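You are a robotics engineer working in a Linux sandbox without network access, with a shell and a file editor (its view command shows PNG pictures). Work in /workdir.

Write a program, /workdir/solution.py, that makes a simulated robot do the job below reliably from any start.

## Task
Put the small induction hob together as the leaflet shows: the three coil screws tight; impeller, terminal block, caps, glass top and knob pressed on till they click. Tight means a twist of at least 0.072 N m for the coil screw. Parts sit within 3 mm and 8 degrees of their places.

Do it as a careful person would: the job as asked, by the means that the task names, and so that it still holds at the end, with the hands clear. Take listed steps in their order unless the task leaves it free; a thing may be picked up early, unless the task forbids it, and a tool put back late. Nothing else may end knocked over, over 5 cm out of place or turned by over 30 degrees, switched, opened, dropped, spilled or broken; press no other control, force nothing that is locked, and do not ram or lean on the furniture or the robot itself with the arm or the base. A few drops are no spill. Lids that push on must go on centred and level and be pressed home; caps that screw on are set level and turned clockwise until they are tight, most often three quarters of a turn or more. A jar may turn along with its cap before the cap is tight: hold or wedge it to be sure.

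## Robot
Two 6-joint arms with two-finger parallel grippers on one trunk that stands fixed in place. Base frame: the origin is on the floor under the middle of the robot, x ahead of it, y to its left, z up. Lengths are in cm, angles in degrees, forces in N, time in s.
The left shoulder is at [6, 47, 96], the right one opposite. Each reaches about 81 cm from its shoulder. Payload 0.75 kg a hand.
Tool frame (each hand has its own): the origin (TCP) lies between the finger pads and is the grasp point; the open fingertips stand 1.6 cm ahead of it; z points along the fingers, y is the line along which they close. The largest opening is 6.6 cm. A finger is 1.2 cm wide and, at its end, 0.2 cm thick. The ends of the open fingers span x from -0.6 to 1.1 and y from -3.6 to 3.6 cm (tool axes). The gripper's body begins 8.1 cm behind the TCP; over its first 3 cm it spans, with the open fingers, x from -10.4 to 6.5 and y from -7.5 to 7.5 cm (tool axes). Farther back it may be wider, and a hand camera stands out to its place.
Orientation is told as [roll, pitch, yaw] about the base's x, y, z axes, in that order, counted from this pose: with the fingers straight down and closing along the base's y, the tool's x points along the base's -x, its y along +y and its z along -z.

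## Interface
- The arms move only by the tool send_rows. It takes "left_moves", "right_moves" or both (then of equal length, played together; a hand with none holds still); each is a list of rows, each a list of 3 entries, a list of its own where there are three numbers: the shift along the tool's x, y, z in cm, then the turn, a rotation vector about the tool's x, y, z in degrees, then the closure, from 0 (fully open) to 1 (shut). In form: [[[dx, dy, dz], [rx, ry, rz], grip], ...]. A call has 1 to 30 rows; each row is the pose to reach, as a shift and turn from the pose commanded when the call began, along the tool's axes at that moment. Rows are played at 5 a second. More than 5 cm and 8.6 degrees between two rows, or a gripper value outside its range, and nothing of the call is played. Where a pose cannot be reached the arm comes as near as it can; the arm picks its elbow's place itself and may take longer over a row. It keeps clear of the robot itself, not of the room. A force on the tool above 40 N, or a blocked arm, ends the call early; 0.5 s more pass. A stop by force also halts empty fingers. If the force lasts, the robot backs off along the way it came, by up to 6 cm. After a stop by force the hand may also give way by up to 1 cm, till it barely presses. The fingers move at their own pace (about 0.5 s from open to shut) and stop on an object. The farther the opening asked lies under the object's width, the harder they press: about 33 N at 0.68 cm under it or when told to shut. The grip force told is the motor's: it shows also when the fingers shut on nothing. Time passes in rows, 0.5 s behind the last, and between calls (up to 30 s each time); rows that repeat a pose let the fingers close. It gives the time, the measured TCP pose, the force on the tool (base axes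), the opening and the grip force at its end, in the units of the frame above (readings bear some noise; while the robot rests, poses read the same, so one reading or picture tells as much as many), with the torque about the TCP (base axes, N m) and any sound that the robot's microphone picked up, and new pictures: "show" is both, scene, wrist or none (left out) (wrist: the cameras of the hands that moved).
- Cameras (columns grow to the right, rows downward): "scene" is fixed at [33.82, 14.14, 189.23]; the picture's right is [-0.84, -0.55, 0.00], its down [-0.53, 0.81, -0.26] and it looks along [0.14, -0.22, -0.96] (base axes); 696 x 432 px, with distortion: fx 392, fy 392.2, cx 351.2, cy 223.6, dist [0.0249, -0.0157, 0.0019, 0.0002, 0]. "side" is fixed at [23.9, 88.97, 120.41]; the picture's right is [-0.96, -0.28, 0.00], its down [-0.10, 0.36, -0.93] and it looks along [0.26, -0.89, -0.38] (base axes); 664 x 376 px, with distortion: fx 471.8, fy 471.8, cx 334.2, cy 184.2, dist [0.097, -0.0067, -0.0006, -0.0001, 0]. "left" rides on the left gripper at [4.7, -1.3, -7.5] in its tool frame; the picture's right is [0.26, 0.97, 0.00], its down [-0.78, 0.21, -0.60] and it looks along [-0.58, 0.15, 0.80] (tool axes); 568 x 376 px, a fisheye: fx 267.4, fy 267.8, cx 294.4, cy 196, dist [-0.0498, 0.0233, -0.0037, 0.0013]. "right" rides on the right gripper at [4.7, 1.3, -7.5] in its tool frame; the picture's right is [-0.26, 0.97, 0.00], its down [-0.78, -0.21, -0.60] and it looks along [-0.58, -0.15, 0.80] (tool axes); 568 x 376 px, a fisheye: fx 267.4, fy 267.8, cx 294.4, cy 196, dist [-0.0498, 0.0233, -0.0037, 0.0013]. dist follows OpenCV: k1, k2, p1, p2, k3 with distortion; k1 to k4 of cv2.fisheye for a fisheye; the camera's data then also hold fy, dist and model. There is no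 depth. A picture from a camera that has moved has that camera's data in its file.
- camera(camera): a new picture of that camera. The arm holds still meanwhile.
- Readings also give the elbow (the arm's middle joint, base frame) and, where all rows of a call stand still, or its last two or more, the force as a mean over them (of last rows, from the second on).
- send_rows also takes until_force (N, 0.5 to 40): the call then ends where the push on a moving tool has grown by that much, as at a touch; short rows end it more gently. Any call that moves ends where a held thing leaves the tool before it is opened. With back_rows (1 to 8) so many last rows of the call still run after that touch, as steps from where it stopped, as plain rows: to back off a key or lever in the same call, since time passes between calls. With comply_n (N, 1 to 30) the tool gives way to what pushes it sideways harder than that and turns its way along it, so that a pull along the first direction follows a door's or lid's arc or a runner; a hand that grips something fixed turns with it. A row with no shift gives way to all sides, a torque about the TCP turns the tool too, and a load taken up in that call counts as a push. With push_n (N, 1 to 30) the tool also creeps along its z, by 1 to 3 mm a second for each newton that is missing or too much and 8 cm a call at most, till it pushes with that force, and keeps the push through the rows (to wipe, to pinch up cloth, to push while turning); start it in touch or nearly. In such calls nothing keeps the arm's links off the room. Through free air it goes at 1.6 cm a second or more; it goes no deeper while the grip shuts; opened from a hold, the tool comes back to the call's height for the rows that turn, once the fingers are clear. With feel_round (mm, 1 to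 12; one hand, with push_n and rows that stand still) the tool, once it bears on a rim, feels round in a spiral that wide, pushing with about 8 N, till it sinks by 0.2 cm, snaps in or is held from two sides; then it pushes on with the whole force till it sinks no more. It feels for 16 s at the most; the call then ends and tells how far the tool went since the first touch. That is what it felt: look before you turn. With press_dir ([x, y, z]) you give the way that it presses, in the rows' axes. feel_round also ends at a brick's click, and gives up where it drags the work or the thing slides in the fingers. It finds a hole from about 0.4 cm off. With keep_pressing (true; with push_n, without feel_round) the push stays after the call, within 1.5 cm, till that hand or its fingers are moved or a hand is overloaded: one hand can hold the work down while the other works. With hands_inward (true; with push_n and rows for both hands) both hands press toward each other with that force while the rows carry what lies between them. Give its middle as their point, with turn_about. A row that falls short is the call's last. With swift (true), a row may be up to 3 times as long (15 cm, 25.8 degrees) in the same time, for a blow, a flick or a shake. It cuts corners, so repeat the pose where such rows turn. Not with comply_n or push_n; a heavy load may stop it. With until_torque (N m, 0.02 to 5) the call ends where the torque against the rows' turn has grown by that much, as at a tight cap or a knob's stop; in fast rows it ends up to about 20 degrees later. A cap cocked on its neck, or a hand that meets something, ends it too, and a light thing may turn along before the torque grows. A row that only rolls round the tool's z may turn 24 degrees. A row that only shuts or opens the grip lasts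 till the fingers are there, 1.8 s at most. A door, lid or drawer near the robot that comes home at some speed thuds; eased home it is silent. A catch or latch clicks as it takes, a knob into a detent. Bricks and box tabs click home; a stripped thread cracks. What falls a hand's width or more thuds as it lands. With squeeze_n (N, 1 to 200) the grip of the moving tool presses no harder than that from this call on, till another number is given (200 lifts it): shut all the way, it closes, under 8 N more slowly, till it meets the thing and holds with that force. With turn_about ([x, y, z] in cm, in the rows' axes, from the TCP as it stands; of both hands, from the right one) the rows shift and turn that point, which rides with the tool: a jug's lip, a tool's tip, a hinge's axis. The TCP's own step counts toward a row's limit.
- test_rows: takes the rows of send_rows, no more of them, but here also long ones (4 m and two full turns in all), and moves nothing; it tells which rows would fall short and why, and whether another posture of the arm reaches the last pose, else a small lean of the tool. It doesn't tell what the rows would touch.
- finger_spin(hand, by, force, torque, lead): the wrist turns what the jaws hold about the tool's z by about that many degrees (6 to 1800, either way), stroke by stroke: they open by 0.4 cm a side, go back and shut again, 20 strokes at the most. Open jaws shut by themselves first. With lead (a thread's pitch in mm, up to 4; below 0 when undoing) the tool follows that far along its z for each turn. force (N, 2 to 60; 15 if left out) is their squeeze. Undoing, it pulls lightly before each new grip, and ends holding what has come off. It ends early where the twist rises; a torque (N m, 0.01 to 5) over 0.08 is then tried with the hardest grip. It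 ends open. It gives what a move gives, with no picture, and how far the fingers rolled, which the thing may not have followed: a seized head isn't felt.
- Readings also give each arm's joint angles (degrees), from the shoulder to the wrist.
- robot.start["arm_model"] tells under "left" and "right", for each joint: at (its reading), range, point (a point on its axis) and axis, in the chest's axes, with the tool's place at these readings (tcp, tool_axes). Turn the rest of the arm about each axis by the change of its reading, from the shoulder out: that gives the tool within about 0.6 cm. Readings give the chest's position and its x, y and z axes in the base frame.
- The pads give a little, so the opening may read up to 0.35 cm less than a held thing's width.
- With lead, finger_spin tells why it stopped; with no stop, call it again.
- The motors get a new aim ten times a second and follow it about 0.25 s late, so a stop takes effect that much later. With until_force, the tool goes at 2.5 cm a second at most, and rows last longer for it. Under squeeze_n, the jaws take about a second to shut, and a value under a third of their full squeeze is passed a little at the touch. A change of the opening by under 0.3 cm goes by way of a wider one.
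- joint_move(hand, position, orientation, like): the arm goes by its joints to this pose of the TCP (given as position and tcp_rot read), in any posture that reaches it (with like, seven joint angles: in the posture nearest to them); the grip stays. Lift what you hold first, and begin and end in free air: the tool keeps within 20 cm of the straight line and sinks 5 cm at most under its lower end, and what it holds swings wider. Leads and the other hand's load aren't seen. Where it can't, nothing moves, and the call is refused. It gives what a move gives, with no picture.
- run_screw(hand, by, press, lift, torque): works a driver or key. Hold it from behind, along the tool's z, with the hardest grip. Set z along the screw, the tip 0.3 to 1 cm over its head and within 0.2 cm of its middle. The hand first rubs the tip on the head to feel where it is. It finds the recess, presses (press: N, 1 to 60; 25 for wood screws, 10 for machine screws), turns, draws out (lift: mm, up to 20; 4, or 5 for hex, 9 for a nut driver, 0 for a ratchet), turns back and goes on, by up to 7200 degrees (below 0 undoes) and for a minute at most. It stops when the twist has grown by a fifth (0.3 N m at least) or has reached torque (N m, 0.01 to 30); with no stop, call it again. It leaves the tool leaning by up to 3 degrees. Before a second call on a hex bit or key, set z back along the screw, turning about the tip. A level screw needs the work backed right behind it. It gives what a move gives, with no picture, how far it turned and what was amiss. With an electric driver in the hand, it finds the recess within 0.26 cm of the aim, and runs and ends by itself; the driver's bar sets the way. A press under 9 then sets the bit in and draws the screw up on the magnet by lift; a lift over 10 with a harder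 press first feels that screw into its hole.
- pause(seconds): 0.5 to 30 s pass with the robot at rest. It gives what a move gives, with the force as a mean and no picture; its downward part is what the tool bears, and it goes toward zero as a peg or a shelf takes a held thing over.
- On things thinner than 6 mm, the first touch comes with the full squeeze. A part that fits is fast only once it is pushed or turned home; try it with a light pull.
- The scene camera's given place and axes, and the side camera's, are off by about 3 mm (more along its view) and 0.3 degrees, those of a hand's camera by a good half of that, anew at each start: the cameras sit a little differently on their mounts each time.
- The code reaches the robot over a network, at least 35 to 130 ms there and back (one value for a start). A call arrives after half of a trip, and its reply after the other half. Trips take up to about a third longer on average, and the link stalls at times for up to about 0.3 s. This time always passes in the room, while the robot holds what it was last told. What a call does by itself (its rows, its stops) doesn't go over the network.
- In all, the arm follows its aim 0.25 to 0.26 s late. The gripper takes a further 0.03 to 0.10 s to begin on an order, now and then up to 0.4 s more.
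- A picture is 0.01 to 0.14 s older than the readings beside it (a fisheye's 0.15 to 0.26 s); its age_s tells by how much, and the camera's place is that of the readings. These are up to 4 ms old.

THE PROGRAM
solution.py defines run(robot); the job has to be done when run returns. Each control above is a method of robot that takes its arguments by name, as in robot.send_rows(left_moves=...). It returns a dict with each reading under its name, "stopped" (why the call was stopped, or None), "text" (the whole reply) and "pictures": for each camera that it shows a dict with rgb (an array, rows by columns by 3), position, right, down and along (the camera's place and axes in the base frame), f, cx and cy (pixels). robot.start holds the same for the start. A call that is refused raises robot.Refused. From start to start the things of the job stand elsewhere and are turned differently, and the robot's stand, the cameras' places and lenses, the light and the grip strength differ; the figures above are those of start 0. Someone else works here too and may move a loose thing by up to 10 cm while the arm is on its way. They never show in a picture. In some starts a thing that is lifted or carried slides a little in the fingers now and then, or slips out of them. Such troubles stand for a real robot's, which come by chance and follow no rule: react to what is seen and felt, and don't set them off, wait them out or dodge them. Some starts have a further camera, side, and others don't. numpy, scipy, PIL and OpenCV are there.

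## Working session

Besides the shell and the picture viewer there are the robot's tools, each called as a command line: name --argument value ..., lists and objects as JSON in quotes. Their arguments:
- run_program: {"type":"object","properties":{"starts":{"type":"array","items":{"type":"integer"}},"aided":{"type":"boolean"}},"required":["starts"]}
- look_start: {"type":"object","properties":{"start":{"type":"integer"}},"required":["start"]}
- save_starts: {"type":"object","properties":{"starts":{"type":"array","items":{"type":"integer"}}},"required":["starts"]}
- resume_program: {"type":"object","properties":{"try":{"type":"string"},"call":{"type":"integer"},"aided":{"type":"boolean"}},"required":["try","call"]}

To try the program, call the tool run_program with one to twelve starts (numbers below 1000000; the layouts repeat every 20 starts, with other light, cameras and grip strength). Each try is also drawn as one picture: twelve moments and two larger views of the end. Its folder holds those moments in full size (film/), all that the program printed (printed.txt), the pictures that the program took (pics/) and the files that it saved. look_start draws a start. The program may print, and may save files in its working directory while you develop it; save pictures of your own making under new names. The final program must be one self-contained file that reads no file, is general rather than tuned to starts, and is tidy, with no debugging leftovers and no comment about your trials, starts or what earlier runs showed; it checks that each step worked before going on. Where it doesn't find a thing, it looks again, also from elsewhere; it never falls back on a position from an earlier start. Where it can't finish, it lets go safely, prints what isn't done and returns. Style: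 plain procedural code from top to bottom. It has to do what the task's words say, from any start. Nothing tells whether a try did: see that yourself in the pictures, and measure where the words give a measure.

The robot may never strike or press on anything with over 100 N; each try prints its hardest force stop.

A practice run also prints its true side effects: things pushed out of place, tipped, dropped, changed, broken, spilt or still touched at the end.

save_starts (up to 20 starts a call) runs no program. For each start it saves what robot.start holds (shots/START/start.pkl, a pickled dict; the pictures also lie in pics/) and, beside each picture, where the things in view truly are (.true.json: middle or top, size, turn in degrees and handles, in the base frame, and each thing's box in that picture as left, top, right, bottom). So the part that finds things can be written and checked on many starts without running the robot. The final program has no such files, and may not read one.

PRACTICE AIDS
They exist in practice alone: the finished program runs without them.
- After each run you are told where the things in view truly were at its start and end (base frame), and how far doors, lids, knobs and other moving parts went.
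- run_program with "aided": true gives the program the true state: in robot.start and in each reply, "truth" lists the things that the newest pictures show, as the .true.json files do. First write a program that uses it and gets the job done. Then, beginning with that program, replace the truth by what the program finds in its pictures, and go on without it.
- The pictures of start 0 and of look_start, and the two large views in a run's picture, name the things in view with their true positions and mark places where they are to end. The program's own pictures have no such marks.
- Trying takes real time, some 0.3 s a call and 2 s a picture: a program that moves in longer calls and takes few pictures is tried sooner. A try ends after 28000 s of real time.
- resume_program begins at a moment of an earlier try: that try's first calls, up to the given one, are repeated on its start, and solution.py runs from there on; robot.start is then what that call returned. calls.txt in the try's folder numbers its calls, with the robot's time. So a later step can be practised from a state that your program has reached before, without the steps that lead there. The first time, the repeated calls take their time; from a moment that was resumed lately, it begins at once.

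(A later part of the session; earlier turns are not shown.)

View /tmp/a.png

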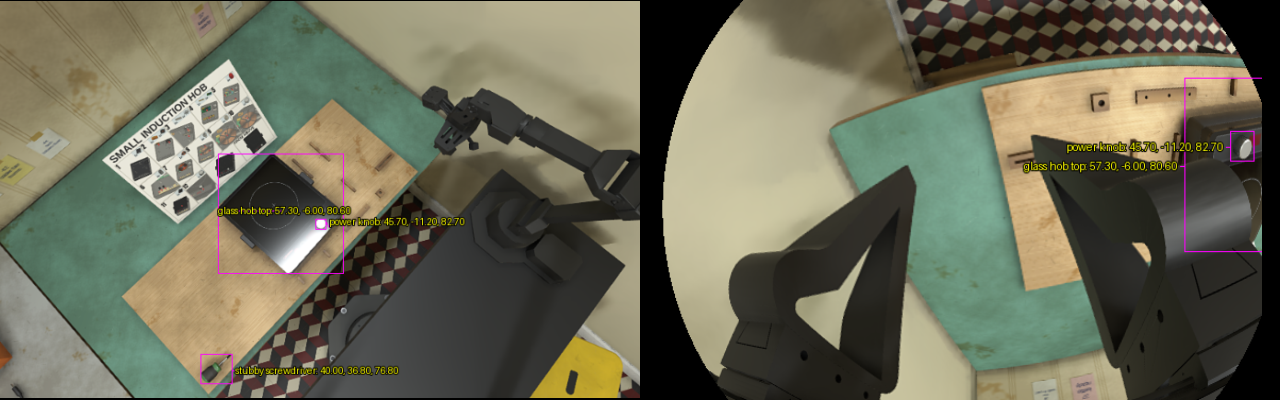

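```bash
cd /workdir && cat mk.sh && cat dev/x9.py && cat dev/spy.py && wc -l src/*
```

```text
#!/bin/bash
# mk.sh [harness] : builds solution.py
cd /workdir; cat $(ls src/*.py | sed 's/b_/b1_/' | sort | sed 's/b1_/b_/') ${1:+dev/spy.py dev/$1.py} > solution.py; python -m py_compile solution.py && wc -l solution.py
RESUME=None
def main():
    for i,t in enumerate(list_tasks()):
        if not persevere(*t): return
        keep(f't{i+1}')
    print('DONE')
import pickle,time
np.set_printoptions(suppress=True,linewidth=200,precision=2)
LOG=[];TAG=['']
def stash(rgb,c):
    f=open('rgb.bin','ab');o=f.tell();b=cv2.imencode('.png',np.asarray(rgb,np.uint8),[cv2.IMWRITE_PNG_COMPRESSION,1])[1].tobytes();f.write(b);f.close();return (os.path.abspath('rgb.bin'),o,len(b))
class Spy:
    def __init__(s,r): s.r=r;s.start=r.start;s.Refused=r.Refused;s.last=r.start;s.note('start',{},r.start)
    def note(s,n,kw,r):
        if 'time' in r: s.last=r
        d={k:v for k,v in {**s.last,**r}.items() if k!='pictures'};d['pictures']={c:{**p,'rgb':stash(p['rgb'],c)} for c,p in (r.get('pictures') or {}).items()};d['tag']=TAG[0];d['call']=n;d['kw']={k:v for k,v in kw.items() if 'moves' not in k}
        d['aim']={h:a.aim.copy() for h,a in arms.items() if hasattr(a,'aim')};d['cmd']={h:a.command for h,a in arms.items()};LOG.append(d)
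        x=' | '.join(l for l in r['text'].split('\n') if not any(l.startswith(k) for k in ('time','left_','right_','chest','left joints allow','right joints allow')))
        if x and n not in('camera','start'): note('>>',x[:300])
        return r
    def __getattr__(s,n): return lambda **kw:s.note(n,kw,getattr(s.r,n)(**kw))
def say(a,t=''): print(len(LOG)-1,t,'t',link.time,'tip',carry(a.pose,FINGERTIP),'miss',miss(a,aimed(a)),'F',a.force,'gap',a.gap,a.grip_force)
import os,traceback,sys,types
_m=sys.modules['kit']=types.ModuleType('kit');_m.Solid=Solid;Solid.__module__='kit'
def keep(name):
    n=len(LOG)-1+BASECALL[0];pickle.dump((n,arms,vars(bench)),open(f'state_{name}.pkl','wb'));note('STATE',name,time.strftime('%H:%M:%S'),'cpu',round(time.process_time()))
BASECALL=[0]
def recall(path):
    _recall(path);link.catches=bench.catches
    for a in arms.values(): vars(a).setdefault("held",None)
    for t in bench.things:
        if t is not bench.base: t.shape=KINDS[t.name].shape
def _recall(path):
    n,a,b=pickle.load(open(path,'rb'));arms.update(a);vars(bench).update(b);BASECALL[0]=n
_look=look;VIEWS=[]
def look(arm=None):
    v=_look(arm);VIEWS.append(dict(i=len(LOG)-1,t=link.time,hand=arm and arm.name,errors={h:a.errors for h,a in arms.items()},mounts={h:a.mount for h,a in arms.items()},board=bench.board and bench.board.pose,things=[(t.name,t.pose) for t in bench.things],solids=bench.base and list(bench.base.shape)));return v
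def note(*words): print(round(link.time), f"c{len(LOG)-1+BASECALL[0]} v{len(VIEWS) - 1}", *[' '.join(str(round(w,2) if isinstance(w,float) else w).split()) for w in words], file=open("notes.txt", "a"))
def mark(): VIEWS[-1]['after']=[(t.name,t.pose) for t in bench.things];VIEWS[-1]['held']={h:a.held for h,a in arms.items()}
def which(robot):
    if isinstance(RESUME,str): return RESUME
    def off(p):
        a=pickle.load(open(p,'rb'))[1];return sum(norm(forward(x,x.q)[:3,3]-robot.start[h+'_position']) for h,x in a.items())
    return min(RESUME,key=off)
def run(robot):
    spy=Spy(robot);link.robot=spy
    try:
        if RESUME: recall(which(robot));take_readings(robot.start)
        else: connect(spy)
        main()
    except Setback as e: print('SETBACK',e);note(traceback.format_exc())
    finally: pickle.dump(LOG,open('log.pkl','wb'));pickle.dump(VIEWS,open('views.pkl','wb'))
    68 src/a_math.py
   137 src/b2_kit.py
   127 src/b_solids.py
   299 src/c_arm.py
   280 src/d_vision.py
   260 src/e_survey.py
   186 src/f_plan.py
   205 src/g_slide.py
   228 src/h_fit.py
   171 src/i_screws.py
   146 src/j_glass.py
    79 src/k_run.py
  2186 total
```

```bash
cd /workdir && cat src/k_run.py src/g_slide.py
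```

```text
# ----------------------------------------------------------------------------
# The whole job
# ----------------------------------------------------------------------------

def do_step(number):
    """Bring the base to where one of the steps inside it can be done, and do that step."""
    name, place, how = STEPS[number]
    mend_catches()
    if number not in bench.stations:
        bench.stations = dict(enumerate(plan_stations(STEPS[number:]), number))
        note("stations", *[six_of(station)[[0, 1, 5]].round() for station in bench.stations.values()])
    move_base(bench.stations[number])
    if how == "drive":
        tighten(place)
    else:
        fit_part(name, place, how)


def lay_driver_aside():
    move_driver(nearest_arm(bench.driver), beside_board(bench.driver_home))


def put_driver_back():
    move_driver(nearest_arm(bench.driver), bench.driver_home)


def withdraw():
    """Open the fingers and take both hands clear of everything."""
    for arm in arms.values():
        let_go([arm], arm.gap + 0.9)
    if bench.board:
        travel({})


def take_stock():
    """After a setback: find out anew where everything on the board is."""
    if bench.things:
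        locate_surely([thing for thing in bench.things if thing.pose[2, 3] > level() - 0.6], look_over())
        square_up()
        bench.stations = {}


def persevere(task, action, *arguments):
    """Try an action several times; gives whether it came off."""
    for attempt in range(5):
        try:
            if attempt:
                withdraw()
                take_stock()
            action(*arguments)
            return True
        except Exception as setback:
            print(f"Could not {task}: {setback}.")
            note("SETBACK", setback, "" if isinstance(setback, Setback) else traceback.format_exc())
    return False


def list_tasks():
    return [
        ("find the parts", survey),
        ("slide the glass top aside", put_glass_aside),
        *[("tighten a screw" if how == "drive" else f"fit the {name}", do_step, number) for number, (name, _, how) in enumerate(STEPS)],
        ("lay the screwdriver aside", lay_driver_aside),
        ("set the glass top on", fit_glass),
        ("press the glass top home", press_glass_home),
        ("fit the knob", fit_part, "knob", (STRIP_X, SHAFT_Y, 6.9), "click"),
        ("put the screwdriver back", put_driver_back),
        ("take the hands clear", withdraw),
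    ]


def run(robot):
    connect(robot)
    tasks = list_tasks()
    while tasks and persevere(*tasks[0]):
        tasks.pop(0)
    if tasks:
        persevere(*tasks.pop())
    print("Not done: " + ", ".join(task[0] for task in tasks) + "." if tasks else "The hob is put together.")
# ----------------------------------------------------------------------------
# Getting about, and sliding the base and the glass over the board
# ----------------------------------------------------------------------------

def aloft(arm, pose):
    """The pose, raised so that the hand and what it holds are clear of everything on the board."""
    lowest = tip_of(pose)[2] if arm.held is None else min(tip_of(pose)[2], (pose @ arm.held)[2, 3] + 1)
    return shift(z=max(level() + 11.5 - lowest, 0)) @ pose


def travel(goals):
    """Take one hand or both up, across and down to their goals; a hand without a goal first gets out of the way."""
    for hand, arm in arms.items():
        if hand not in goals and norm(miss(arm, rest_pose(arm))) > 3:
            go_through({hand: [aloft(arm, aimed(arm)), rest_pose(arm)]}, 4)
    if goals:
        go_through({hand: [aloft(arms[hand], aimed(arms[hand])), aloft(arms[hand], goal), goal] for hand, goal in goals.items()})


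def on_board(pose):
    return shift(*pose[:2, 3], level()) @ turn(z=yaw_of(pose))


def is_near(pose, goal, distance):
    return norm((goal - pose)[:2, 3]) < distance and abs(wrap(yaw_of(goal) - yaw_of(pose))) < 4.3 * distance


def track(poses):
    """Closely spaced poses on the board that lead through the given ones."""
    path = [on_board(poses[0])]
    for start, goal in zip(poses, poses[1:]):
        way, angle = (goal - start)[:2, 3], wrap(yaw_of(goal) - yaw_of(start))
        count = int(round(max(norm(way) / 0.8, abs(angle) / 3)))
        path += [on_board(shift(*way * i / count) @ start @ turn(z=angle * i / count)) for i in range(1, count + 1)]


def wall_holds():
    """Tool poses in the base's frame that pinch the top of its wall."""
    holds = []
    for side in range(4):
        depth, half = (WALL.y, WALL.x) if side % 2 else (WALL.x, WALL.y)
        for along, facing, lean, cant in itertools.product(np.linspace(2.1 - half, half - 2.1, 11), (90, -90), (0, 15, 30), (0, 12, -12)):
            holds.append(turn(z=90 * side) @ shift(depth, along, WALL.top - 0.9) @ turn(y=cant) @ hand_at((0, 0, 0), facing, lean))
    return np.array(holds)


def stroke_costs(arm, holds, path, gap):
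    """For each hold (rows), the worst strain from the path's start up to each of its poses (columns)."""
    costs = strain(arm, path @ holds[:, None]) + (np.array([tilt_of(hold @ DOWN) for hold in holds])[:, None] / 25) ** 2
    usable = np.flatnonzero(costs[:, 0] < np.inf)
    costs[usable[clearance(path[0] @ holds[usable], gap, bench.things + bench.rests) < 0.1]] = np.inf
    return np.maximum.accumulate(costs, axis=1)


def plan_stroke(path):
    """Holds for both hands that take the base farthest along a path, and the number of poses that they cover."""
    holds = wall_holds()
    left, right = (stroke_costs(arm, holds, path, 1.8) for arm in arms.values())
    bodies = (holds @ (-2, 0, -10, 1))[:, :3]
    apart = cdist(tip_of(holds), tip_of(holds))
    spans = np.where((cdist(bodies, bodies) > 22) & (apart > 15), 40 / (apart + 1), np.inf)
    for end in np.flatnonzero(stands_firm(path) | (np.arange(len(path)) == len(path) - 1))[::-1]:
        pairs = left[:, end, None] + right[:, end] + spans
        if end and pairs.min() < np.inf:
            return dict(zip(arms, holds[list(np.unravel_index(pairs.argmin(), pairs.shape))])), end + 1
    raise Setback("no hold on the base")


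def sliding_loads(tips, start, goal, friction):
    """Forces at one or two fingertips that slide a thing on four feet from one pose toward another."""
    feet = polar(16, np.arange(45, 360, 90)).T @ np.eye(2, 3)
    pulls = carry(goal, feet) - carry(start, feet)
    pulls *= friction / 4 / (norm(pulls, axis=1, keepdims=True) + 1e-9)
    moment = np.cross(carry(start, feet) - tips.mean(0), pulls).sum(0) * (0, 0, 1)
    levers = tips - tips.mean(0)
    return pulls.sum(0) / len(tips) + np.cross(moment, levers) / ((levers ** 2).sum() + 1e-9)


def felt_pose(holds):
    """Where the hands have the thing that they hold."""
    poses = [arms[hand].pose @ inv(hold) for hand, hold in holds.items()]
    tips, points = tip_of(np.array([arms[hand].pose for hand in holds])), tip_of(np.array(list(holds.values())))
    yaw = bearing(tips[1] - tips[0]) - bearing(points[1] - points[0]) if len(holds) > 1 else yaw_of(poses[0])
    return shift(*tips.mean(0)) @ turn(z=yaw) @ shift(*-points.mean(0))


def take_hold(thing, holds, opening, width):
    """Look where a large thing stands and grip it; gives the holds as they came out."""
    hands = [arms[hand] for hand in holds]
    for arm in hands:
        arm.grip = closure(opening)
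    travel({hand: shift(z=4) @ thing.pose @ hold for hand, hold in holds.items()})
    confirm(thing, [look(arm) for arm in hands])
    go_through({hand: [thing.pose @ hold @ shift(z=-2.8)] for hand, hold in holds.items()})
    for arm in hands:
        learn_lead(arm)
    go_through({hand: [thing.pose @ hold @ shift(z=z) for z in (-2.6, 0)] for hand, hold in holds.items()}, 0.8)
    if max(miss(arm, aimed(arm))[2] for arm in hands) > 0.45:
        raise Setback(f"the fingers landed on the {thing.name}")
    set_gap(hands, 0)
    if max(abs(arm.gap - width) for arm in hands) > 0.3 + 0.03 * width:
        raise Setback(f"the fingers missed the {thing.name}")
    return {arm.name: inv(on_board(thing.pose)) @ arm.pose for arm in hands}


def let_go(hands, opening):
    """Stop pushing, open the fingers where they are, and lift them clear."""
    relax(hands)
    set_gap(hands, opening)
    for arm in hands:
        arm.held, arm.load = None, np.zeros(3)
        creep(arm, shift(z=0.8) @ aimed(arm))
    go_through({arm.name: [shift(z=2.7) @ aimed(arm)] for arm in hands}, 1.2)


def slide(thing, holds, path, friction):
    """Slide a held thing along a path, pulling and twisting the harder the more it trails."""
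    hands = [arms[hand] for hand in holds]
    extra, twist = np.zeros((len(hands), 3)), 0.0
    for poses in np.array_split(path[1:], np.ceil((len(path) - 1) / 3)):
        loads = sliding_loads(tip_of(np.array([arm.pose for arm in hands])), thing.pose, poses[-1], friction) + extra
        for arm, load in zip(hands, loads):
            arm.load = np.r_[load[:2], -2.5 * (thing is bench.base)]
        follow({hand: poses @ shift(*tip_of(hold)) @ turn(z=twist) @ shift(*-tip_of(hold)) @ hold for hand, hold in holds.items()})
        thing.pose = on_board(felt_pose(holds))
        lags = -np.array([miss(arm, aimed(arm)) for arm in hands])
        note("slide", six_of(thing.pose)[[0, 1, 5]], six_of(poses[-1])[[0, 1, 5]], lags.ravel(), loads[:, :2].ravel(), twist)
        if norm(lags, axis=1).max() > 3.5:
            raise Setback(f"the {thing.name} does not slide")
        extra = np.clip(extra + 0.5 * lags, -5, 5)
        if len(hands) == 1:
            twist = np.clip(twist + 0.6 * wrap(yaw_of(poses[-1]) - yaw_of(thing.pose)), -8, 8)


def base_path(start, goal):
    """Straight to the goal or, to turn, by way of the turning place, with the feet kept on the board where there is room."""
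    if abs(wrap(yaw_of(goal) - yaw_of(start))) < 8:
        return track([start, goal])
    middle = turning_place()
    path = track([start, *[shift(*middle) @ turn(z=yaw_of(pose)) for pose in (start, goal)], goal])
    inward = max((polar(0.25, angle) for angle in range(0, 360, 10)), key=lambda way: inside_board(middle + (*way, 0)))
    room = np.cumprod([room_for(BASE_PLAN, shift(*inward * i) @ path, lying_about()) > 1 for i in range(1, 10)], axis=0).sum(0)
    room[[0, -1]] = 0
    numbers = np.arange(len(path))
    return np.array([shift(*inward * (room + abs(numbers - i)).min()) @ path[i] for i in numbers])


def move_base(station):
    """Bring the base to a station, stroke by stroke."""
    base = bench.base
    for _ in range(12):
        if is_near(base.pose, station, 0.7):
            return
        path = base_path(base.pose, station)
        holds, count = plan_stroke(path)
        slide(base, take_hold(base, holds, 1.8, 0.4), path[:count], 8.5)
        let_go(arms.values(), 1.8)
    raise Setback("the base does not get to its station")


def handle_holds(sides=(1, -1)):
    """Tool poses in the glass's frame that span a handle."""
    return np.array([hand_at((HANDLE_X, side * 13.3 + np.sign(facing) * 0.9 * np.tan(np.radians(lean)), 0.85), facing, lean)
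                     for side in sides for facing in (90, -90) for lean in range(0, 40, 5)])


def move_glass(goal, will_do):
    """Slide the glass toward a place on the board by one of its handles, till it has a pose that will do."""
    glass, holds = bench.glass, handle_holds()
    for _ in range(5):
        if will_do(on_board(glass.pose)):
            return
        path = np.array([*track([glass.pose, goal]), *[on_board(goal)] * 4])
        costs = np.array([stroke_costs(arm, holds, path, 6.3) for arm in arms.values()])
        count = (costs < np.inf).any((0, 1)).sum()
        if count < 2:
            break
        hand, i = np.unravel_index(costs[..., count - 1].argmin(), costs.shape[:2])
        arm = list(arms.values())[hand]
        slide(glass, take_hold(glass, {arm.name: holds[i]}, 6.3, 4.95), path[:count], 2)
        let_go([arm], 6.3)
    raise Setback("the glass does not get to its place")


def put_glass_aside():
    """Slide the glass to its end of the board, as far as the board bears it well."""
    side = np.sign((inv(bench.board.pose) @ bench.glass.pose)[1, 3])
    yaw = 180 * round(yaw_of(inv(bench.board.pose) @ bench.glass.pose) / 180)
    goals = bench.board.pose @ pose_grid(np.arange(-3.5, 3.6, 0.5), side * np.arange(28, 37.6, 0.5), [yaw])
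    room = room_for(GLASS[:3], goals, [thing for thing in lying_about() if thing is not bench.glass])
    goal = goals[(10 * np.minimum(room, 1) + 0.2 * np.minimum(room, 4) - inside_board(goals[:, :3, 3])).argmax()]
    move_glass(goal, lambda pose: is_near(pose, goal, 1.2))


def confirm(thing, views, doubt=0.3):
    """Correct a thing's pose by close pictures."""
    before = thing.pose
    thing.pose = on_board(thing.pose)
    support = refit(thing, views, (doubt, doubt, 0.06, 0.12, 0.12, 4 * doubt), bench.things)
    note("confirm", thing.name, round(support, 2), six_of(inv(on_board(before)) @ thing.pose))
    if support < 0.35:
        raise Setback(f"the {thing.name} is not where it was")
```

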